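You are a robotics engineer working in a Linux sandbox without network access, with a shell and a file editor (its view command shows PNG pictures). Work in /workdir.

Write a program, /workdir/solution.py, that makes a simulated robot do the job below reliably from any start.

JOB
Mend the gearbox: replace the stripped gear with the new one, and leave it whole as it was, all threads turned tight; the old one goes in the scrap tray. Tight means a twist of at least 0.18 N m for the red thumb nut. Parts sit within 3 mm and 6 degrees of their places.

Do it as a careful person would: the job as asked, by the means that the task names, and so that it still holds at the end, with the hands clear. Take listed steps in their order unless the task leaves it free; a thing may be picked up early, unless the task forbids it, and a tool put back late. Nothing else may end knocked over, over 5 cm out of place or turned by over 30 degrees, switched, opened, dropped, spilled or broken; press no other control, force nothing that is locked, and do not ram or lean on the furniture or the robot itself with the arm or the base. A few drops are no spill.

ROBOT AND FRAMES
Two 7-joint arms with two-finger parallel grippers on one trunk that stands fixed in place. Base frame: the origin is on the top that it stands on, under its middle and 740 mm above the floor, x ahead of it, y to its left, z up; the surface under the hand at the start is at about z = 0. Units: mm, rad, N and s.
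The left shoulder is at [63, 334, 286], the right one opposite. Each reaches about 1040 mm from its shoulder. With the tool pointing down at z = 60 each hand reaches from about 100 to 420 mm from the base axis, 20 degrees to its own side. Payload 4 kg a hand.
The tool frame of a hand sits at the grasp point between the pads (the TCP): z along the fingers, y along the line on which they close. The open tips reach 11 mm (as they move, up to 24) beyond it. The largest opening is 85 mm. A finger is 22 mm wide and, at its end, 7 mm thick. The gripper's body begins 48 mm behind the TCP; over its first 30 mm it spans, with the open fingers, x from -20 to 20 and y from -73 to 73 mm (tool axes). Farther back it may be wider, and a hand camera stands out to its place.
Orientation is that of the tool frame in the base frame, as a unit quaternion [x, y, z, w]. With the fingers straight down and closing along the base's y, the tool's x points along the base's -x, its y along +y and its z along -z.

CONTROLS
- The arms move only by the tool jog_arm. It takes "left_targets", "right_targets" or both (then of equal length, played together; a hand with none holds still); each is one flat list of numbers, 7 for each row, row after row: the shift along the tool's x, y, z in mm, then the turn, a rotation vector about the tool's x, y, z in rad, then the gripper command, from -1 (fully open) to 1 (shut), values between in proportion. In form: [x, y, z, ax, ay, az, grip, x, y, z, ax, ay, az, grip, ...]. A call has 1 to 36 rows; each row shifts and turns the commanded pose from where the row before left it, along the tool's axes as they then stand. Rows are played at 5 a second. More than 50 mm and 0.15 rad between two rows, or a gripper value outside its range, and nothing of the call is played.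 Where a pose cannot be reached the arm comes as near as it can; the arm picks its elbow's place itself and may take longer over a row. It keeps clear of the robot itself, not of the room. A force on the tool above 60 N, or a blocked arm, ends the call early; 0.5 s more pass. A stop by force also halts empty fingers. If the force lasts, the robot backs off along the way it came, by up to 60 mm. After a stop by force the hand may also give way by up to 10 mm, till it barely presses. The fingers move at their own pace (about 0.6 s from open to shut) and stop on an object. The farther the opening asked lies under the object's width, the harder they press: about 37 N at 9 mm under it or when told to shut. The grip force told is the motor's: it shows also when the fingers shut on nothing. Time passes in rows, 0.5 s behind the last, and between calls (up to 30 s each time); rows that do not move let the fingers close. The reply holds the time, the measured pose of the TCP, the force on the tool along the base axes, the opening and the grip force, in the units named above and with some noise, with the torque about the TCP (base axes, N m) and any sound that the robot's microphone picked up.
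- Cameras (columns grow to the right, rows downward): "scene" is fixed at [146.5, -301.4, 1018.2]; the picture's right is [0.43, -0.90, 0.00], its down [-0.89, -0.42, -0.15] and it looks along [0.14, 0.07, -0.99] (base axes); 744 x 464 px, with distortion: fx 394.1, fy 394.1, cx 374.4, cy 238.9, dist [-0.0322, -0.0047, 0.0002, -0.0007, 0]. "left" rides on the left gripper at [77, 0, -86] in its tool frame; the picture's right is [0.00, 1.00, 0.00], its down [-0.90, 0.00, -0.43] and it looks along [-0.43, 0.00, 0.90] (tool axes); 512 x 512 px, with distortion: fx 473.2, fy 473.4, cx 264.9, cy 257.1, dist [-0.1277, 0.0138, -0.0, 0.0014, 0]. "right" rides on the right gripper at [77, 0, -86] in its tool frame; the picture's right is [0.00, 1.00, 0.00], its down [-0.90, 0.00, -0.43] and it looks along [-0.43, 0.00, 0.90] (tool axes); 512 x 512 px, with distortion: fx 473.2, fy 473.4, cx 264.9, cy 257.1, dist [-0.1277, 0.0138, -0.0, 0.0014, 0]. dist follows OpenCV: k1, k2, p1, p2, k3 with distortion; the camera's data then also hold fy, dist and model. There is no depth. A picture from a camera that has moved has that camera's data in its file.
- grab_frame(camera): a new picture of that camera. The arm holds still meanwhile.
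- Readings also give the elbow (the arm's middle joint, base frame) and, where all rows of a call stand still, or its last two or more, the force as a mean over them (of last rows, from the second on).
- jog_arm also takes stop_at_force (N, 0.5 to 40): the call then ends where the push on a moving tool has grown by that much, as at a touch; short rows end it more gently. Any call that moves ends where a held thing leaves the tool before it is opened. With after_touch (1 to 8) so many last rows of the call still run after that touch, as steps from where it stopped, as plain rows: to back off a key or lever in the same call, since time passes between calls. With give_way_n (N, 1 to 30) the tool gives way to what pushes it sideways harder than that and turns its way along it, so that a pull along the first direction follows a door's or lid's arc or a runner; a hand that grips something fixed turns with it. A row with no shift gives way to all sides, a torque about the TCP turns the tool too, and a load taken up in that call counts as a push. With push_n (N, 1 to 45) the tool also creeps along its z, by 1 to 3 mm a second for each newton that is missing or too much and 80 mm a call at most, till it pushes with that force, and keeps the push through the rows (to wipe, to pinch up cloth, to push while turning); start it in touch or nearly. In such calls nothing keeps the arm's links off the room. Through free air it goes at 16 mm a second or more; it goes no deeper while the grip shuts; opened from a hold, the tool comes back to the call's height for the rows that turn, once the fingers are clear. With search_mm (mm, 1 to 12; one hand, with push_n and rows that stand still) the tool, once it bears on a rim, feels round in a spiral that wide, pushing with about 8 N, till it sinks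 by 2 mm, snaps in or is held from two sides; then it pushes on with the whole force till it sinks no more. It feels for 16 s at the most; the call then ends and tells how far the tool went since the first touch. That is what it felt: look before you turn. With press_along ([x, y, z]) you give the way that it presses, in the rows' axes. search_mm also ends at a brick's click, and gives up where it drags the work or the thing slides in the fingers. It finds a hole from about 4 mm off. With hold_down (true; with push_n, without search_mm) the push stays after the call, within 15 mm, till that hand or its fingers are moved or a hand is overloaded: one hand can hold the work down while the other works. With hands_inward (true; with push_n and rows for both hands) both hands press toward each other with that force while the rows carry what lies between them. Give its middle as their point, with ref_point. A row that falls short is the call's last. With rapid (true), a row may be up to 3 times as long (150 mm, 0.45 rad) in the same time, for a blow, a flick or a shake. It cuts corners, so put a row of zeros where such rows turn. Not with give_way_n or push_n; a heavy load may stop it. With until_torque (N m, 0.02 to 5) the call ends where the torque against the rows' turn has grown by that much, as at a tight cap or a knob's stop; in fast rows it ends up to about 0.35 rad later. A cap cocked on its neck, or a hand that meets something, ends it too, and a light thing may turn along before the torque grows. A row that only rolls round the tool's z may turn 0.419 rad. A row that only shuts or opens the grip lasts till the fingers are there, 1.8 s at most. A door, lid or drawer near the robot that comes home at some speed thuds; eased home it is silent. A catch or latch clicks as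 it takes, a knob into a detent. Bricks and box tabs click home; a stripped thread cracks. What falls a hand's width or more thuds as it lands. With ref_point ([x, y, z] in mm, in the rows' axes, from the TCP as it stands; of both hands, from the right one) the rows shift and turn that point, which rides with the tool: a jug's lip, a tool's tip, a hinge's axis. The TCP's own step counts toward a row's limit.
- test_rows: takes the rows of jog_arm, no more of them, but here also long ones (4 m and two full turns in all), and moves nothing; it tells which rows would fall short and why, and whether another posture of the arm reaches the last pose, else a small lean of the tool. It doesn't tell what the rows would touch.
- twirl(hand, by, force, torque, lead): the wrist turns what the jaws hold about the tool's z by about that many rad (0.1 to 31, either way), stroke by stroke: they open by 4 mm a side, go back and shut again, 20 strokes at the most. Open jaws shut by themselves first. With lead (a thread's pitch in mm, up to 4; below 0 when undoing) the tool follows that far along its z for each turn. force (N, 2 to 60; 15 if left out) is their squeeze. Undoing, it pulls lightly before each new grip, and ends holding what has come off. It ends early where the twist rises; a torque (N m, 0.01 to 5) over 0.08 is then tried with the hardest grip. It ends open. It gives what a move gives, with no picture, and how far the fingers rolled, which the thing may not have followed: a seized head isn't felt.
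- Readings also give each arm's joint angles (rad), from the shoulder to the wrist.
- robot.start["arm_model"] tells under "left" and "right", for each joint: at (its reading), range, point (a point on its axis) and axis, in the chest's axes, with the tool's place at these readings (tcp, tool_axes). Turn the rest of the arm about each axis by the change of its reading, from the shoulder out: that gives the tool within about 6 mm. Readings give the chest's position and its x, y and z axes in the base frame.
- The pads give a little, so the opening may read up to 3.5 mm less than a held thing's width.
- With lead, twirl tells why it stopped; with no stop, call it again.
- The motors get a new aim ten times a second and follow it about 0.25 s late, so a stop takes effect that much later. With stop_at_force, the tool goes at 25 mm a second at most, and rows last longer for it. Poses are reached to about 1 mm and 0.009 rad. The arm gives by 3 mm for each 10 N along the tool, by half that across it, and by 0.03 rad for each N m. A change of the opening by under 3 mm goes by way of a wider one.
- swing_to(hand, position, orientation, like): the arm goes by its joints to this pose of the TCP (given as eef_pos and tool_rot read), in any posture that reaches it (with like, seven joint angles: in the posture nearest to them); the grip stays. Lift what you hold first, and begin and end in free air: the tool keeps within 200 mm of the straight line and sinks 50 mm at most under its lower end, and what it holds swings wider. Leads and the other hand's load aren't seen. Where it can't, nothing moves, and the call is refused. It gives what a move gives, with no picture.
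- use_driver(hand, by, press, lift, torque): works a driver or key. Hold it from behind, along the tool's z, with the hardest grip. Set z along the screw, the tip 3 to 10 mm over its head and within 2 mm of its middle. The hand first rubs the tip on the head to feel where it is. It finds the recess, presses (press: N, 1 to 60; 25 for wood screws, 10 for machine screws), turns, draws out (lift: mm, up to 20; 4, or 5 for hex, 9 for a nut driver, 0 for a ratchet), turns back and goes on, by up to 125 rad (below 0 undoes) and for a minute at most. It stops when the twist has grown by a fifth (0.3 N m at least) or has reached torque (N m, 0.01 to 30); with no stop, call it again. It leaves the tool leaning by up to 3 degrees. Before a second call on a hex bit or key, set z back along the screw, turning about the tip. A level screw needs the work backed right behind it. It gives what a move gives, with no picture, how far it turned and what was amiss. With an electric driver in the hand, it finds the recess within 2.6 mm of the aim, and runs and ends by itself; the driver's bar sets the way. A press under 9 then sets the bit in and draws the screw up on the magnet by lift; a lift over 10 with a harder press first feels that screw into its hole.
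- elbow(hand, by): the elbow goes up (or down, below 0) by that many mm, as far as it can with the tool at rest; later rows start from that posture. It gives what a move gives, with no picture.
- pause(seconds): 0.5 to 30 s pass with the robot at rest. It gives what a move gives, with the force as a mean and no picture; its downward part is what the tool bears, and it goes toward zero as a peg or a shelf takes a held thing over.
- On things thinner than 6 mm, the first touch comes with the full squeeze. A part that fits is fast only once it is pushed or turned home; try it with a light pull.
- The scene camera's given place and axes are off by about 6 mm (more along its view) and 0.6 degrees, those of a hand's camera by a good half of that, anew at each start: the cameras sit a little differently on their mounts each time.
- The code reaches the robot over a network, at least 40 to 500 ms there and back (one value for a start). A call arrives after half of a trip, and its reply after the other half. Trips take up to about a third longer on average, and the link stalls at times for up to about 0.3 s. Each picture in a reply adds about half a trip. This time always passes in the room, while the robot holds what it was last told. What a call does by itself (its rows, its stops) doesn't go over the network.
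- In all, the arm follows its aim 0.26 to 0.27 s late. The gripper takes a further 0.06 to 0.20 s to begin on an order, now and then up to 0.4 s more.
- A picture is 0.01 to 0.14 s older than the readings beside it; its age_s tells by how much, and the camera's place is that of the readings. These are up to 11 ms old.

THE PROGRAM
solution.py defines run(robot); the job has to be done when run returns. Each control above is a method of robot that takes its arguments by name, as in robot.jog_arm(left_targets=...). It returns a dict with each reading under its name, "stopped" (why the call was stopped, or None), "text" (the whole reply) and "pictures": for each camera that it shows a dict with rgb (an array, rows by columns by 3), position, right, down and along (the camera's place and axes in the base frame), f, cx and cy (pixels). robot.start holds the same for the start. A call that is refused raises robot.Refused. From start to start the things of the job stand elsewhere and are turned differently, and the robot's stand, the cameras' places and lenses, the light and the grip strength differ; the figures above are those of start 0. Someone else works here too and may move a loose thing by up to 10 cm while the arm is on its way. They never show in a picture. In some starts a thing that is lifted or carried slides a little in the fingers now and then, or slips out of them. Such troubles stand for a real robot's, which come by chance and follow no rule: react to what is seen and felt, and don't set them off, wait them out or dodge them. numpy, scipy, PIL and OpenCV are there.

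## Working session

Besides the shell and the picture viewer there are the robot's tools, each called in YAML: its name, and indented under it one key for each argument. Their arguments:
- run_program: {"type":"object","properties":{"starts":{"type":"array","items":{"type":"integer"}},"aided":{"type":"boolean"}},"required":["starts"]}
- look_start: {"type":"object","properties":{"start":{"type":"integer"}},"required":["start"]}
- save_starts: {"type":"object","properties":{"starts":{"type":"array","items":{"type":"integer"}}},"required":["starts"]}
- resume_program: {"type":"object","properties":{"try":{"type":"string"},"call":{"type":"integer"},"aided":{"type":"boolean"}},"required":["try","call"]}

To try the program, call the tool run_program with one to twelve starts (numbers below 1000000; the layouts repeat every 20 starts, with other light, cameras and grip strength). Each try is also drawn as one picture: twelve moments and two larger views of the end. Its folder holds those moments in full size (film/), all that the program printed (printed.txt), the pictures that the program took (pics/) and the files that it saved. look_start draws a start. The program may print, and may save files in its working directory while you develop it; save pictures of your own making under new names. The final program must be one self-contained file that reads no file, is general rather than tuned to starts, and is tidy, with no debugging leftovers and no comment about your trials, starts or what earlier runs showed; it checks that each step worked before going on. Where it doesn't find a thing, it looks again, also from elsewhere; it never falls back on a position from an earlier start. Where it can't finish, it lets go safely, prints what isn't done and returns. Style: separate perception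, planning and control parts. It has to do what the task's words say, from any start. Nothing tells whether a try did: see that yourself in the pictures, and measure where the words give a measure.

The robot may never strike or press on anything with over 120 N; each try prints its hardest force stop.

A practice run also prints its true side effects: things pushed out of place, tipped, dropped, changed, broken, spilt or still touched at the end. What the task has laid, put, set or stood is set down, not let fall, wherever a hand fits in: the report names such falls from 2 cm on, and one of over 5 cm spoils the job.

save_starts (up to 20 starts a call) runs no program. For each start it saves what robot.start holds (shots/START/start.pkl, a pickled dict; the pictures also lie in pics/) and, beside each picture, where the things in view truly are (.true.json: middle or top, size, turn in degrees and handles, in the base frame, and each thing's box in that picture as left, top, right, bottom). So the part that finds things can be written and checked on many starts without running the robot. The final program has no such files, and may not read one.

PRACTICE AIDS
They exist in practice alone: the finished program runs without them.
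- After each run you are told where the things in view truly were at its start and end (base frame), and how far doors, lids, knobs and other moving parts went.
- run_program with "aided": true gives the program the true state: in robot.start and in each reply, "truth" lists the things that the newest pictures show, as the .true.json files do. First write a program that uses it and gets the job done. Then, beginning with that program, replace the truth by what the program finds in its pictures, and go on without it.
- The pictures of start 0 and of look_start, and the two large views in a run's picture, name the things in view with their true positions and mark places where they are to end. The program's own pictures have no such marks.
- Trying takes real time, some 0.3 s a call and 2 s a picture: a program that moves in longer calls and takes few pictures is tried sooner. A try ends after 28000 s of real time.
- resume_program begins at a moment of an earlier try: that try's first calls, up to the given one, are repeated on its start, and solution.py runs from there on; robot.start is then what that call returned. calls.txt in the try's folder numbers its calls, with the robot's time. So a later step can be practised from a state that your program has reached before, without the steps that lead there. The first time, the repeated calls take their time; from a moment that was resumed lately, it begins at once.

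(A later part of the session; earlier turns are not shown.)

```bash
cd /workdir; sed -n 331,620p src/40_job.py; cat dev/mk.sh dev/watch.py dev/fake.py
```

```text
        self.set_down(hand, option, "tray")
        if not shows_tray(hand.look(), self.bench.tray):
            self.scout.find_tray_again()
            if not self.bench.in_tray(part):
                part.place = "lost"

    def put_aside(self, hand):
        """Frees a hand after a step went wrong: parks what it still holds, if that comes away."""
        lowest = carried(hand.load_pose, hand.hold.part.kind.rims(12))[:, 2].min()
        clear = raised(hand.stance, max(STUD_TOP + 14 - lowest, 1))
        if hand.holding and (hand.feel_to(clear, 20) or not hand.stopped):
            self.park(hand, hand.hold.lean)
        else:
            self.let_go(hand, "lost", clear[2] + 20)

    def turn_over(self, part):
        """Turns a fallen part towards upright, by picking it up with one lean and setting it down with another."""
        for play, least in ((JAW_PLAY, 1.0), (5.0, -3.0)):
            ways = [(hand, side_grips(self.bench, hand.arm, part, play, least)) for hand in self.mover.hands]
            for hand, options in sorted((way for way in ways if way[1]), key=lambda way: way[1][0].cost):
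                self.mover.make_way(hand, part.pose[:3, 3])
                option = self.mover.try_to_go(hand, options, max(option.width for option in options) + play)
                if option is not None:
                    hand.set_opening(option.width + play)
                    self.close_on(hand, part, option, part.kind.reach + 18)
                    self.lift(hand, option.hover)
                    return self.park(hand, option.turn_to)
        part.not_at.append(part.pose[:3, 3])
        part.place = "lost"
        raise Retry(f"no hand can take hold of the fallen {part.name}")

    def insert(self, hand):
        """Lines the load up with its shaft or studs, lowers it onto its seat, and coaxes it where it catches."""
        hold, part = hand.hold, hand.hold.part
        option = self.mover.go(hand, placings(self.bench, hand.arm, hold))
        self.check_hold(hand)
        option = nearest(placings(self.bench, hand.arm, hold), option)
        hand.align(raised(option.hover, -11))
        for attempt in range(4):
            hand.feel_to(at_height(hand.stance, option.stance[2] - 3), 6, step=1.5)
            hand.settle()
            pose = hand.load_pose
            aside, short = np.linalg.norm(pose[:2, 3] - part.seat[:2, 3]), pose[2, 3] - part.seat[2, 3]
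            if aside > 6 or short < 1.5 or attempt == 3:
                break
            if attempt == 1 and part.kind is not COVER:
                hand.press([hand.stance] * 2, 8, search_mm=4)
            else:
                hand.press(jiggle(hand.arm, hold, upright(*pose[:3, 3], yaw_of(pose))), 4)
        if aside > 6 or short >= 1.5:
            raise Retry(f"the {part.name} stopped {short:.1f} mm short of its seat")
        self.let_go(hand, "seat", option.hover[2])
        self.scout.sight(hand, part, 3)


class Threader:
    """Undoes and tightens the thumb nuts, in strokes of the wrist."""

    TIGHT, ENOUGH = 0.29, 0.21      # N m: the twist aimed at, and the least that does if the fingers slip

    def __init__(self, handler):
        self.handler, self.mover, self.bench = handler, handler.mover, handler.bench

    def approach(self, hand, nut, lean):
        """Takes the hand over the stud. Gives that option, and the span of headings that the robot confirms."""
        span = turning_span(self.bench, hand.arm, nut, lean)
        options = [Option(nut_stance(nut, heading, lean, nut.turned), 36) for heading in span.mean() + np.array([0, 0.3, -0.3])]
        option = self.mover.go(hand, options, NUT.grip_width + JAW_PLAY)
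        middle, ends = option.stance[3], []
        for end in span:
            for share in (1, 0.85, 0.7, 0.55, 0.4, 0.2, 0):
                headings = [middle, *arc(middle, middle + (end - middle) * share, lean)]
                path = [nut_stance(nut, heading, lean, THREAD) for heading in headings]
                if hand.can_follow(path) and hand.can_follow([raised(stance, option.rise) for stance in path]):
                    break
            ends.append(middle + (end - middle) * (1 if share == 1 else 0.9 * share))
        if ends[1] - ends[0] < 0.5:
            raise Retry("the hand has no room to turn the nut")
        return option, ends

    @staticmethod
    def regrip(hand, heading):
        nut, lean, gap = hand.hold.part, hand.hold.lean, NUT.grip_width + JAW_PLAY
        back = [nut_stance(nut, step, lean, nut.turned) for step in arc(hand.stance[3], heading, lean)]
        if not hand.play([(hand.stance, gap)] + hand.steps(back, gap) + [(back[-1], 0)]):
            raise Retry(f"the fingers did not get hold of the nut: {hand.stopped}")

    @staticmethod
    def turn(hand, end, **options):
        """Turns the held nut along its thread to this heading."""
        nut, lean, start = hand.hold.part, hand.hold.lean, hand.stance[3]
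        hand.move(*[nut_stance(nut, heading, lean, nut.turned + heading - start) for heading in arc(start, end, lean)], **options)
        nut.turned += hand.stance[3] - start

    @staticmethod
    def is_attached(hand):
        """Tries the held nut with a light pull."""
        start = hand.stance
        attached = not hand.feel_to(raised(start, 7), 4, step=1.0)
        if attached:
            hand.move(start)
        return attached

    def unscrew(self, hand, nut):
        nut.turned = (nut.pose[2, 3] - nut.seat[2, 3]) / PITCH * TURN
        option, (low, high) = self.approach(hand, nut, nut_lean(self.bench, hand.arm, nut))
        self.handler.close_on(hand, nut, option, NUT.height)
        while nut.turned < THREAD - 8 or self.is_attached(hand):
            if nut.turned > 2.5 * THREAD:
                raise Retry("the nut does not come off")
            self.regrip(hand, low)
            self.turn(hand, high)
        self.handler.lift(hand, at_height(hand.stance, option.hover[2]))

    def start_thread(self, hand, low, high):
        """Sets the held nut on its stud and turns it under a light push till a pull shows that it has taken."""
        hold = hand.hold

        def carrying(heading, height):
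            return stance_with(hold.pose[:3, 3], (*hold.part.seat[:2, 3], height), heading, hold.lean)

        hand.align(carrying(high, STUD_TOP + 8))
        if hand.feel_to(carrying(high, STUD_TOP - 6), 3, step=0.7):
            raise Retry("the nut did not meet its stud")
        height = hand.load_pose[2, 3] - 1.5
        for _ in range(int(2.5 * TURN / (high - low)) + 1):
            headings = np.linspace(high, low, int((high - low) / 0.135) + 2)
            hand.move(carrying(high, height))
            hand.move(*[carrying(heading, height - (high - heading) / TURN * PITCH) for heading in headings[1:]], until_torque=0.15)
            hold.part.turned = THREAD - (high - hand.stance[3])
            hand.move(raised(hand.stance, 1.5))
            if self.is_attached(hand):
                return
            hand.move(*[carrying(heading, STUD_TOP + 5) for heading in headings[::-1]])
        raise Retry("the nut did not take the thread")

    def tighten(self, hand, low, high):
        """Turns on in small steps till the twist is high enough. Gives the most that was felt."""
        start, most = min((low + high) / 2 + 0.5, high), 0.0
        self.regrip(hand, start)
        for heading in np.arange(start, max(start - 1.0, low), -0.05)[1:]:
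            self.turn(hand, heading)
            most = max(most, hand.twist(hand.hold.part.seat[:3, 3]))
            if most >= self.TIGHT:
                break
        return most

    def screw_on(self, hand):
        nut, lean = hand.hold.part, hand.hold.lean
        nut.turned = 0.0
        option, (low, high) = self.approach(hand, nut, lean)
        hand.move(*[raised(nut_stance(nut, heading, lean), option.rise) for heading in arc(hand.stance[3], high, lean)])
        self.handler.check_hold(hand)
        self.start_thread(hand, low, high)
        twists = [0.0]
        while twists[-1] < self.TIGHT and sum(twist >= self.ENOUGH for twist in twists) < 2:
            if nut.turned < -THREAD:
                raise Retry("the nut does not get tight")
            if twists[-1] < 0.1:
                self.regrip(hand, high)
                self.turn(hand, low, until_torque=0.12)
            if hand.stopped or twists[-1] >= 0.1 or nut.turned < -TURN:
                twists.append(self.tighten(hand, low, high))
        if nut.turned > 1.5 * TURN:
            raise Retry("the nut got tight before it reached the cover")
        self.handler.let_go(hand, "seat", option.hover[2])


class Job:
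    """The order of the work, and what to do next for a part after whatever has happened to it."""

    MOST_SETBACKS = 12

    def __init__(self, robot):
        self.mover = Mover(robot)
        self.hands, self.bench = self.mover.hands, self.mover.bench
        self.scout = Scout(robot, self.mover)
        self.handler = Handler(self.mover, self.scout)
        self.threader = Threader(self.handler)
        self.steps_left = None

    def transfer(self, part, goal):
        """Moves a standing part to its goal; or to the table, for a new grip, if no one grip serves both ends."""
        bench, main = self.bench, self.hands[0]
        if part.kind is NUT and part.on_axis:
            self.mover.make_way(main, part.pose[:3, 3])
            self.threader.unscrew(main, part)
            return self.handler.park(main, main.hold.lean)
        takers = {hand: leans_for(bench, hand.arm, part, part.pose) for hand in self.hands[:1 if part.on_axis else 2]}
        givers = {hand: leans_at_goal(bench, hand.arm, part, goal) for hand in self.hands[:1 if goal == "seat" else 2]}
        direct = {hand: takers[hand] & givers[hand] for hand in takers if hand in givers}
        hand, leans = next((way for way in chain(direct.items(), takers.items()) if way[1]), (None, None))
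        giver = next((giver for giver in givers if givers[giver]), None)
        if hand is None and not part.on_axis and part.kind is not COVER:
            return self.handler.turn_over(part)
        if hand is None or giver is None:
            part.not_at.append(part.pose[:3, 3])
            part.place = "seat" if part.place == "seat" else "lost"
            raise Retry(f"no hand can bring the {part.name} to the {goal}")
        self.mover.make_way(hand, part.pose[:3, 3], bench.box[:3, 3] if hand is main else part.pose[:3, 3])
        self.handler.pick_up(hand, part, sorted(leans))
        if goal == "table":
            self.handler.park(hand, hand.hold.lean, [] if hand is main else [main.arm])
        elif not direct.get(hand):
            self.handler.park(hand, hand.hold.lean, [giver.arm],
                              lambda spot: leans_for(bench, giver.arm, part, spot) & givers[giver])
        elif goal == "tray":
            self.handler.scrap(hand)
        elif part.kind is NUT:
            self.threader.screw_on(hand)
        else:
            self.handler.insert(hand)

    def advance(self, part, goal):
        if part.place == "hand":
            self.handler.put_aside(next(hand for hand in self.hands if hand.hold))
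        elif part.place == "lost":
            self.scout.find(part)
        elif tilt_of(part.pose) > STANDING:
            self.handler.turn_over(part)
        else:
            self.transfer(part, "table" if part.place == "astray" else goal)

    def bring(self, part, goal):
        part.setbacks = 0
        for _ in range(4 * self.MOST_SETBACKS):
            try:
                self.advance(part, goal)
            except Retry as trouble:
                print(f"Trying again: {trouble}.")
                part.setbacks += 1
            if part.place == goal:
                return
            if part.setbacks > self.MOST_SETBACKS:
                break
        raise Stuck(f"the {part.name} could not be brought to the {goal}")

    def survey(self):
        for _ in range(3):
            try:
                return self.scout.survey()
            except Retry as trouble:
                print(f"Trying again: {trouble}.")
        raise Stuck("the bench could not be surveyed")

    def mend(self):
        self.survey()
        part = self.bench.part
        nuts = [nut for nut in self.bench.parts if nut.kind is NUT]
        off = nuts + [part(kind) for kind in (COVER, LONG_SLEEVE, SHORT_SLEEVE, ORANGE_GEAR, GREEN_GEAR)]
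        on = [part(kind) for kind in (NEW_GEAR, GREEN_GEAR, ORANGE_GEAR, LONG_SLEEVE, SHORT_SLEEVE, COVER)] + nuts
        self.steps_left = [(item, "table") for item in off] + [(part(OLD_GEAR), "tray")] + [(item, "seat") for item in on]
        while self.steps_left:
            self.bring(*self.steps_left[0])
            self.steps_left.pop(0)

    def withdraw(self):
        """Sets down whatever a hand still holds, and takes both hands up and away."""
        for hand in self.hands:
            for _ in range(3):
                with suppress(Retry):
                    if hand.hold:
                        self.handler.put_aside(hand)
            with suppress(Retry):
                if hand.hold:
                    hand.feel_to(at_height(hand.stance, 0), 3, step=2.0)
                    self.handler.let_go(hand, "lost", hand.stance[2] + 80)
                self.mover.rest(hand)

    def report(self):
        if self.steps_left is None:
            print("Not done: the gearbox was left untouched.")
        elif self.steps_left:
            print("Not done: " + ", ".join(f"{part.name} to the {goal}" for part, goal in self.steps_left) + ".")
        else:
            print("Done: the new gear is in, the nuts are tight, and the stripped gear is in the scrap tray.")


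def run(robot):
    job = Job(robot)
    try:
        job.mend()
    except Exception as trouble:
        print(f"Giving up: {trouble!r}.")
    job.withdraw()
    job.report()
#!/bin/bash
cd /workdir; cat src/*.py dev/logging_wrap.py "$@" > solution.py; python3 -c "import ast;ast.parse(open('solution.py').read())" && wc -l solution.py

NAMES={NUT:'red thumb nut',COVER:'clear gearbox cover',LONG_SLEEVE:'long sleeve',SHORT_SLEEVE:'short sleeve',ORANGE_GEAR:'orange output gear',GREEN_GEAR:'green gear',NEW_GEAR:'new gear',OLD_GEAR:'stripped gear'}
def tr(kind,near):
    c=[t for t in STATE['truth'] if t['name']==NAMES[kind] and 'centre' in t]
    if not c: return ''
    t=min(c,key=lambda t:np.linalg.norm(np.array(t['centre'])-near)); return 'TRUE %s y%s t%s'%(t['centre'],t['yaw'],t['tilt'])
_sight=Scout.sight
def sight(self,hand,part,reach):
    before=part.pose
    try: _sight(self,hand,part,reach)
    finally: say('      seen' if part.pose is not before else '      UNSEEN',part.name,part.place,'d',(part.pose-before)[:2,3],brief(part.pose),tr(part.kind,part.pose[:3,3]))
Scout.sight=sight
_see=Handler.see_hold
def see_hold(hand):
    r=_see(hand); ch=None if r is None else np.linalg.inv(hand.hold.pose)@r
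    say('      hold',hand.hold.part.name,'w',hand.width,'UNSEEN' if r is None else 'd %s dyaw %.2f'%((r-hand.hold.pose)[:2,3],np.degrees(yaw_of(ch))),brief(hand.load_pose),tr(hand.hold.part.kind,hand.load_pose[:3,3])); return r
Handler.see_hold=staticmethod(see_hold)
_twist=Hand.twist; TW=[]
def twist(self,point):
    r=_twist(self,point); TW.append('%.2f(%s)'%(r,tr(NUT,point+[0,0,9]).split(' y')[-1].split('.')[0])); return r
Hand.twist=twist
_tighten=Threader.tighten
def tighten(self,*a):
    TW.clear()
    try: return _tighten(self,*a)
    finally: say('      twists',*TW,'turned %.1f'%a[0].hold.part.turned)
Threader.tighten=tighten
trace(Scout,'survey','measure_gearbox','find_new_gear','find','find_tray_again','close_views')
trace(Handler,'pick_up','park','scrap','put_aside','turn_over','insert')
trace(Threader,'unscrew','screw_on','tighten','start_thread','approach')
trace(Hand,'press')
trace(Job,'bring')
trace(None,'locate','find_on_axis','fit_silhouettes','shows_tray')
_run,_init=run,Job.__init__
def init(self,robot): _init(self,robot); STATE['job']=self
Job.__init__=init
_mend=Job.mend
def mend(self):
    try: _mend(self)
    except Exception: say(traceback.format_exc()); raise
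Job.mend=mend
def run(robot):
    _run(Spy(robot)); J=STATE['job']
    say('main',J.hands[0].side,'calibrated',[h.camera.calibrated for h in J.hands],'real',time.time()-STATE['real'])
import S; from S import *; from load import load,ALL,sheet
import sys,time,pickle,traceback,os
class Fake:
    class Refused(Exception): pass
    def __init__(s,start):
        s.start=start; s.t=0; s.pose={k:rigid(start[k+'_eef_pos'],Rotation.from_quat(start[k+'_tool_rot']).as_rotvec()) for k in ('left','right')}
        s.w={'left':85.,'right':85.}; s.job=None; s.trail=[]; s.turn=0; s.last=None; s.mz=0; s.calls=0; s.on={}
    def rep(s,stopped=None,fz=0):
        r=dict(stopped=stopped,text='',t=s.t); s.calls+=1
        for h in s.job.hands:
            k=h.side; P=s.pose[k]; st=np.array([*P[:3,3],bearing(P[:2,1])+TURN/4,np.arctan2(P[2,0],-P[2,2])]); fa=h.arm.forearm(st); wr=fa[:3,3]; al=wr-h.arm.shoulder
            up=np.cross(al,np.cross(UP,al)); roll=wrap(st[3]-h.arm.azimuth(st))
            r.update({k+'_eef_pos':P[:3,3].copy(),k+'_tool_rot':Rotation.from_matrix(P[:3,:3]).as_quat(),k+'_moment':[0,0,s.mz],k+'_ft_force':[0,0,0],k+'_gripper_width':s.w[k],k+'_joint angles':[0]*6+[roll*h.arm.roll_sign],k+'_elbow':carried(fa,(-h.arm.fore,0,0))})
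        return r
    def pause(s,seconds): s.t+=.8; return s.rep()
    def jog_arm(s,left_targets=None,right_targets=None,stop_at_force=None,until_torque=None,**k):
        side='left' if left_targets else 'right'; rows=np.reshape(left_targets or right_targets,(-1,7)); h=[h for h in s.job.hands if h.side==side][0]
        assert len(rows)<=36; s.t+=.8; load=h.hold and h.hold.part
        for r in rows:
            if np.linalg.norm(r[:3])>50 or (np.linalg.norm(r[3:6])>.15 and (np.abs(r[[0,1,3,4]]).max()>0 or abs(r[5])>.419)): print('REFUSED',r); raise s.Refused(str(r))
        for r in rows:
            P0=s.pose[side]; P=P0@rigid(r[:3],r[3:6]); s.t+=max(.2,np.linalg.norm(r[:3])/25 if stop_at_force else 0)
            w=(1-r[6])/2*85; near=min((p for p in s.job.bench.parts if p.pose is not None),key=lambda p:np.linalg.norm(carried(p.pose,(0,0,p.kind.grip_height))-carried(P,(0,0,24))),default=Part(NUT,None))
            s.w[side]=max(w,h.hold.width if h.hold else near.kind.grip_width if near.pose is None or tilt_of(near.pose)<STANDING else getattr(s,'want',None) or 2*near.kind.radius)
            if load:
                L=P@h.hold.pose; onseat=np.linalg.norm(L[:2,3]-load.seat[:2,3])<2; T=s.job.bench.tray; low=carried(L,load.kind.rims(12))[:,2].min()
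                if stop_at_force and P[2,3]<P0[2,3]:
                    floor=(79 if load.kind is NUT else load.seat[2,3]) if onseat else 4 if np.linalg.norm(L[:2,3]-T[:2,3])<40 else 0
                    if low<floor:
                        P[2,3]+=floor-low; s.pose[side]=P
                        if onseat: s.on[load]=35
                        return s.rep("row's line")
                if load.kind is NUT and r[6]==1 and onseat and low<81:
                    s.on[load]=s.on.get(load,0)-r[5]; s.mz=np.clip(-s.on[load]*.7,0,.33); s.on[load]=max(s.on[load],-.5)
                    if until_torque and s.mz>.12: s.pose[side]=P; return s.rep('torque')
                    if stop_at_force and P[2,3]>P0[2,3] and s.on[load]<34.6: return s.rep("row's line")
            s.pose[side]=P; s.trail.append(P[:3,3].copy())
        return s.rep()
    def test_rows(s,left_targets=None,right_targets=None):
        assert len(left_targets or right_targets)<=36*7,len(left_targets or right_targets)/7
        s.calls+=1; return dict(text='every row is in reach')
    def elbow(s,**k): return s.rep()
def make(n):
    d=load(n); F=Fake(d['start']); J=F.job=Job(F); B=J.bench; H={h.side:h for h in J.hands}; C=J.scout
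    cams={'scene':C.scene_camera,**{k:h.camera for k,h in H.items()}}
    vs=[View(p['pic'],cams[p['cam']],p['tool'],p['width']) for p in d['pics']]; vs[12:12]=[View(d['start']['pictures']['scene'],cams['scene'])]
    sc=iter(vs[12:14]); C.scene=lambda:C.noted(next(sc))
    def pano(h):
        r=vs[:6] if h.side=='left' else vs[6:12]
        for v in r: B.map.carve(v)
        az,rad=h.arm.as_polar(h.stance)[:2]; h.move(h.arm.polar(az,np.clip(rad,330,420),HIGH)); return r
    C.panorama=pano; cnt={'left':0,'right':0}
    for h in J.hands:
        def look(h=h):
            cnt[h.side]+=1; own=[v for v in vs[14:] if v.camera is h.camera] or [v for v in vs if v.camera is h.camera]; return own[cnt[h.side]%len(own)]
        h.look=look
    g=d['truth']['new gear']
    def fng(views):
        gear=B.part(NEW_GEAR); c=list(C.clues(gear,views)); pass
        gear.pose,gear.place=upright(*g['centre'][:2],0,np.radians(g['yaw'])),'table'; C.close_views(gear.pose[:3,3]); B.map.leave_out(Solid(gear.pose,0,28),20)
    C.find_new_gear=fng; C.sight=lambda *a:None; J.handler.see_hold=lambda h:h.hold.pose; S.shows_tray=lambda *a:True
    return F,J,d
def dry(n):
    F,J,d=make(n); B=J.bench; A=J.handler
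    marks=[]; lg=A.let_go; co=A.close_on; log=[]
    def let_go(h,place,z): p=h.hold.part; log.append('^%d>%s/%.2f'%(max(q[2] for q in F.trail[F.mark:]),place[:2],h.stance[4])); lg(h,place,z); marks.append(p.kind.solids(p.pose))
    def close_on(h,p,o,*a): F.want=o.width; co(h,p,o,*a); F.mark=len(F.trail); log.append('|%s %s'%(p.kind.name[:3],h.side[0]))
    A.let_go,A.close_on=let_go,close_on; t0=time.time()
    try: J.mend(); J.withdraw()
    except Exception: print(traceback.format_exc()[-600:])
    print(n,J.hands[0].side,'sim %.0f calls %d cpu %.0f'%(F.t,F.calls,time.time()-t0),' '.join(log).replace('/0.00',''),flush=True)
    k=5; im=cv2.resize(cv2.applyColorMap((B.map.height/288*255).astype(np.uint8),cv2.COLORMAP_BONE),None,fx=k,fy=k,interpolation=0)
    X=np.moveaxis(np.indices(im.shape[:2]),0,-1)/k*8+B.map.CORNER-4
    for sol in B.solids()+sum(marks,[]): im[np.abs(sol.flat_distance(X))<1.5]=(255,200,0)
    im[np.abs(B.map.to_wall(X))<2]=(255,0,0)
    tr=((np.array(F.trail)[:,1::-1]-B.map.CORNER[::-1]+4)/8*k).astype(np.int32)
    for a,b in zip(tr,tr[1:]):
        if np.linalg.norm(a-b)<40: cv2.line(im,tuple(a.tolist()),tuple(b.tolist()),(0,200,0),1)
    return im[::-1,::-1][50:,100:-100]
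if __name__=='__main__':
    ims=[dry(int(n)) for n in sys.argv[2:]]; sheet(ims,2,0.7,sys.argv[1])
```

```bash
cd /workdir/dev; cat S.py | head -20; (timeout 560 python3 fake.py /tmp/o1.png 0 1 4 5 6 7 > /tmp/f1.txt 2>&1 &) ; timeout 560 python3 fake.py /tmp/o2.png 8 9 10 11 13 16 > /tmp/f2.txt 2>&1; sleep 15; cat /tmp/f1.txt /tmp/f2.txt | cut -c1-420
```

```text
import glob
for _f in sorted(glob.glob('/workdir/src/*.py')): exec(compile(open(_f).read(),_f,'exec'))
np.set_printoptions(precision=2,suppress=True,linewidth=200)
0 left sim 993 calls 534 cpu 35 |thu l ^137>ta |thu l ^137>ta |thu l ^137>ta |cov l ^137>ta |lon l ^127>ta |sho l ^120>ta |ora l ^143>ta |gre l ^128>ta |str l ^130>tr/0.24 |new l ^130>se/-0.24 |gre l ^128>se |ora l ^143>se |lon l ^127>se |sho l ^120>se |cov l ^137>se |thu l ^137>se |thu l ^137>se |thu l ^137>se
1 left sim 1041 calls 549 cpu 22 |thu l ^137>ta |thu l ^137>ta |thu l ^137>ta |cov l ^137>ta |lon l ^127>ta |sho l ^120>ta |ora l ^143>ta |gre l ^128>ta |str l ^128>ta |str r ^97>tr |new l ^128>se |gre l ^128>se |ora l ^143>se |lon l ^127>se |sho l ^120>se |cov l ^137>se |thu l ^137>se |thu l ^137>se |thu l ^137>se
4 left sim 1220 calls 589 cpu 18 |thu l ^137>ta |thu l ^137>ta |thu l ^139>ta/0.24 |cov l ^137>ta |lon l ^127>ta |sho l ^120>ta |ora l ^143>ta |gre l ^128>ta |str l ^128>ta |str r ^122>tr |new l ^128>se |gre l ^128>se |ora l ^143>se |lon l ^127>se |sho l ^120>se |cov l ^137>se |thu l ^137>se |thu l ^137>se |thu l ^139>se/0.24
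5 left sim 1058 calls 554 cpu 16 |thu l ^137>ta |thu l ^137>ta |thu l ^137>ta |cov l ^137>ta |lon l ^127>ta |sho l ^120>ta |ora l ^143>ta |gre l ^128>ta |str l ^128>ta |str r ^97>tr |new l ^128>se |gre l ^128>se |ora l ^143>se |lon l ^127>se |sho l ^120>se |cov l ^137>se |thu l ^137>se |thu l ^137>se |thu l ^137>se
6 left sim 1007 calls 537 cpu 23 |thu l ^137>ta |thu l ^137>ta |thu l ^137>ta |cov l ^137>ta |lon l ^127>ta |sho l ^120>ta |ora l ^143>ta |gre l ^128>ta |str l ^129>tr/-0.12 |new l ^128>se |gre l ^128>se |ora l ^143>se |lon l ^127>se |sho l ^120>se |cov l ^137>se |thu l ^137>se |thu l ^137>se |thu l ^137>se
7 right sim 1009 calls 533 cpu 21 |thu r ^137>ta |thu r ^137>ta |thu r ^137>ta |cov r ^137>ta |lon r ^127>ta |sho r ^120>ta |ora r ^143>ta |gre r ^128>ta |str r ^129>tr/-0.12 |new r ^128>se |gre r ^128>se |ora r ^143>se |lon r ^127>se |sho r ^120>se |cov r ^137>se |thu r ^137>se |thu r ^137>se |thu r ^137>se
8 left sim 1222 calls 586 cpu 33 |thu l ^137>ta |thu l ^137>ta |thu l ^139>ta/0.24 |cov l ^137>ta |lon l ^127>ta |sho l ^120>ta |ora l ^143>ta |gre l ^128>ta |str l ^128>ta |str r ^122>tr |new l ^128>se |gre l ^128>se |ora l ^143>se |lon l ^127>se |sho l ^120>se |cov l ^137>se |thu l ^137>se |thu l ^137>se |thu l ^139>se/0.24
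9 right sim 1008 calls 529 cpu 23 |thu r ^137>ta |thu r ^137>ta |thu r ^137>ta |cov r ^137>ta |lon r ^127>ta |sho r ^120>ta |ora r ^143>ta |gre r ^128>ta |str r ^129>tr/-0.12 |new r ^128>se |gre r ^128>se |ora r ^143>se |lon r ^127>se |sho r ^120>se |cov r ^137>se |thu r ^137>se |thu r ^137>se |thu r ^137>se
10 right sim 1057 calls 559 cpu 21 |thu r ^137>ta |thu r ^137>ta |thu r ^137>ta |cov r ^137>ta |lon r ^127>ta |sho r ^120>ta |ora r ^143>ta |gre r ^128>ta |str r ^129>tr/-0.12 |new r ^128>se |gre r ^128>se |ora r ^143>se |lon r ^127>se |sho r ^120>se |cov r ^137>se |thu r ^137>se |thu r ^137>se |thu r ^137>se
11 left sim 1002 calls 533 cpu 18 |thu l ^137>ta |thu l ^137>ta |thu l ^137>ta |cov l ^137>ta |lon l ^127>ta |sho l ^120>ta |ora l ^143>ta |gre l ^128>ta |str l ^130>tr/0.24 |new l ^128>se |gre l ^128>se |ora l ^143>se |lon l ^127>se |sho l ^120>se |cov l ^137>se |thu l ^137>se |thu l ^137>se |thu l ^137>se
13 right sim 1071 calls 557 cpu 22 |thu r ^137>ta |thu r ^137>ta |thu r ^137>ta |cov r ^137>ta |lon r ^127>ta |sho r ^120>ta |ora r ^143>ta |gre r ^128>ta |str r ^128>tr |new r ^131>se/0.35 |gre r ^128>se |ora r ^143>se |lon r ^127>se |sho r ^120>se |cov r ^137>se |thu r ^137>se |thu r ^137>se |thu r ^137>se
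16 right sim 1018 calls 548 cpu 24 |thu r ^137>ta |thu r ^137>ta |thu r ^137>ta |cov r ^137>ta |lon r ^127>ta |sho r ^120>ta |ora r ^143>ta |gre r ^128>ta |str r ^128>tr |new r ^128>se |gre r ^128>se |ora r ^143>se |lon r ^127>se |sho r ^120>se |cov r ^137>se |thu r ^137>se |thu r ^137>se |thu r ^137>se
```

```bash
cd /workdir; cat src/*.py > /tmp/sol.py; awk 'length>120' /tmp/sol.py | wc -l; awk 'length>120 {print FILENAME": "FNR": "length}' src/*.py; python3 -m pyflakes /tmp/sol.py 2>&1 | head; python3 - <<'E'
import ast,re,collections
src=open('/tmp/sol.py').read(); t=ast.parse(src)
names=collections.Counter(re.findall(r'[A-Za-z_]\w*',src))
for n in ast.walk(t):
    if isinstance(n,(ast.FunctionDef,ast.ClassDef)) and names[n.name]<2: print('unused def',n.name)
    if isinstance(n,ast.Name) and isinstance(n.ctx,ast.Store) and names[n.id]<2: print('unused name',n.id)
    if isinstance(n,ast.alias) and names[n.asname or n.name]<2: print('unused import',n.name)
    if isinstance(n,ast.Attribute) and isinstance(n.ctx,ast.Store) and names[n.attr]<2: print('unused attr',n.attr)
for f in ast.walk(t):
    if isinstance(f,ast.FunctionDef):
        loads={n.id for n in ast.walk(f) if isinstance(n,ast.Name) and isinstance(n.ctx,ast.Load)}
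        for a in f.args.args:
            if a.arg not in loads and a.arg not in('self','cls'): print('unused arg',f.name,a.arg)
        for n in ast.walk(f):
            if isinstance(n,ast.Name) and isinstance(n.ctx,ast.Store) and n.id not in loads and n.id!='_': print('unused local',f.name,n.id)
E
```

```text
26
src/00_model.py: 192: 122
src/10_views.py: 145: 121
src/11_fit.py: 30: 121
src/11_fit.py: 47: 121
src/11_fit.py: 101: 123
src/12_survey.py: 95: 123
src/12_survey.py: 112: 121
src/13_search.py: 71: 124
src/20_planning.py: 47: 125
src/20_planning.py: 55: 121
src/20_planning.py: 142: 123
src/20_planning.py: 174: 122
src/20_planning.py: 257: 123
src/20_planning.py: 304: 122
src/20_planning.py: 312: 122
src/20_planning.py: 333: 121
src/20_planning.py: 379: 124
src/20_planning.py: 468: 123
src/30_control.py: 109: 122
src/30_control.py: 143: 124
src/30_control.py: 163: 127
src/30_control.py: 189: 126
src/40_job.py: 397: 128
src/40_job.py: 422: 130
src/40_job.py: 459: 132
src/40_job.py: 582: 122
python3.13: No module named pyflakes
unused def __add__
unused def __getitem__
unused def __len__
unused local outlines_of radius
```

```bash
cd /workdir; cp -r src data/src_v4; for f in src/*.py; do awk -v f=$f 'length>120 {print f": "FNR": "$0}' $f; done; cat dev/ed.py
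```

```text
src/00_model.py: 192:         return pose @ rigid((0, 0, self.height), (np.pi, 0, 0)) if self.reversible and tilt_of(pose) > np.pi / 2 else pose
src/10_views.py: 145:         return (redness > -0.1) & (redness < 0.4 + 0.15 * yellowness) & (yellowness > 0.2 + 0.4 * redness) & (level > 14)
src/11_fit.py: 30:         return cls.lines(np.outer([np.conj(root), tip], turns).ravel(), np.outer([np.conj(tip), root], turns).ravel(), z)
src/11_fit.py: 47:         rays = points[:, 2] + np.geomspace(2, 70, 16)[:, None, None] * rays / np.linalg.norm(rays, axis=1, keepdims=True)
src/11_fit.py: 101:             scores = np.tanh(edge_contrast(view, view.project(points + some[:, None, None]), normals) / strong).sum(axis=1)
src/12_survey.py: 95:         bare = cv2.erode(view.mask("table").astype(np.uint8), cv2.getStructuringElement(cv2.MORPH_ELLIPSE, (doubt, doubt)))
src/12_survey.py: 112:             self._known[height] = distance_transform_edt(np.pad(self.height <= height, 1))[1:-1, 1:-1].astype(np.float32)
src/13_search.py: 71:         return np.append(spare * np.where(spare > 0, 0.7, 1), [4 * values[5], 8 * min(lowest, 0), 25 * np.tanh(afloat / 4)])
src/20_planning.py: 47:         return np.array([azimuth, np.linalg.norm(stance[:2] - self.shoulder[:2]), stance[2], stance[3] - azimuth, stance[4]])
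src/20_planning.py: 55:         return tool_frame((*wrist, bearing(offset), np.arcsin(offset[2] / distance) - np.arccos(np.clip(cosine, -1, 1))))
src/20_planning.py: 142:             near &= np.abs(points[..., :2] - solid.pose[:2, 3]).max(axis=-1) < reach + solid.radius + np.hypot(*solid.half)
src/20_planning.py: 174:         missed = sum((np.abs(option.stance - miss) < (15, 15, 15, 0.3, 0.4)).all() for miss in part.misses) if part else 0
src/20_planning.py: 257:                     ways.append(Option(stance, 75, cost + drop / 2 + abs(across) / 6 + abs(depth - 7) / 6, width, turn_to))
src/20_planning.py: 304:         options.append(Option(at_height(stance, spot[2] - lowest), rise_from(kind, rigid(spot)), 4 * max(top_outward, 0)))
src/20_planning.py: 312:     cost = (np.linalg.norm(spots - bench.box[:2, 3], axis=1) + 3 * np.maximum(0, 65 - room) + 6 * np.maximum(0, 45 - room)
src/20_planning.py: 333:             options = [option for option, gaps in zip(options, bench.room_around(rims, hold.part)) if gaps.min() > least]
src/20_planning.py: 379:         for z in np.arange(lowest, max(start[2], goal[2], ceiling) + 25, 25) if elbow_room.min() > least_elbow_room else ():
src/20_planning.py: 468:     return max(LEANS, key=lambda lean: np.ptp(turning_span(bench, arm, nut, lean)) * (1.6 if lean == 0 else 1 - abs(lean)))
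src/30_control.py: 109:         turns = np.diff([self.arm.as_polar(stance)[3:] for stance in [self.stance] + [step[0] for step in steps]], axis=0)
src/30_control.py: 143:             if np.linalg.norm(miss[:2] @ (0, 0, 25, 1)) < 0.4 and np.abs(miss[:, :3]).max() < 0.006 and abs(miss[2, 3]) < 1:
src/30_control.py: 163:         stances = [stance for start, end in zip([self.stance] + thinned, thinned) for stance in between(start, end, 1000, 0.9)]
src/30_control.py: 189:         return np.vstack([hand_spheres(self.hold.width), np.column_stack([carried(self.hold.pose, load[:, :3]), load[:, 3]])])
src/40_job.py: 397:         options = [Option(nut_stance(nut, heading, lean, nut.turned), 36) for heading in span.mean() + np.array([0, 0.3, -0.3])]
src/40_job.py: 422:         hand.move(*[nut_stance(nut, heading, lean, nut.turned + heading - start) for heading in arc(start, end, lean)], **options)
src/40_job.py: 459:             hand.move(*[carrying(heading, height - (high - heading) / TURN * PITCH) for heading in headings[1:]], until_torque=0.15)
src/40_job.py: 582:         self.steps_left = [(item, "table") for item in off] + [(part(OLD_GEAR), "tray")] + [(item, "seat") for item in on]
def edit(p,*pairs):
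    p='/workdir/'+p; s=open(p).read()
    for a,b in pairs:
        assert s.count(a)==1,(s.count(a),a)
        s=s.replace(a,b)
    open(p,'w').write(s)
```

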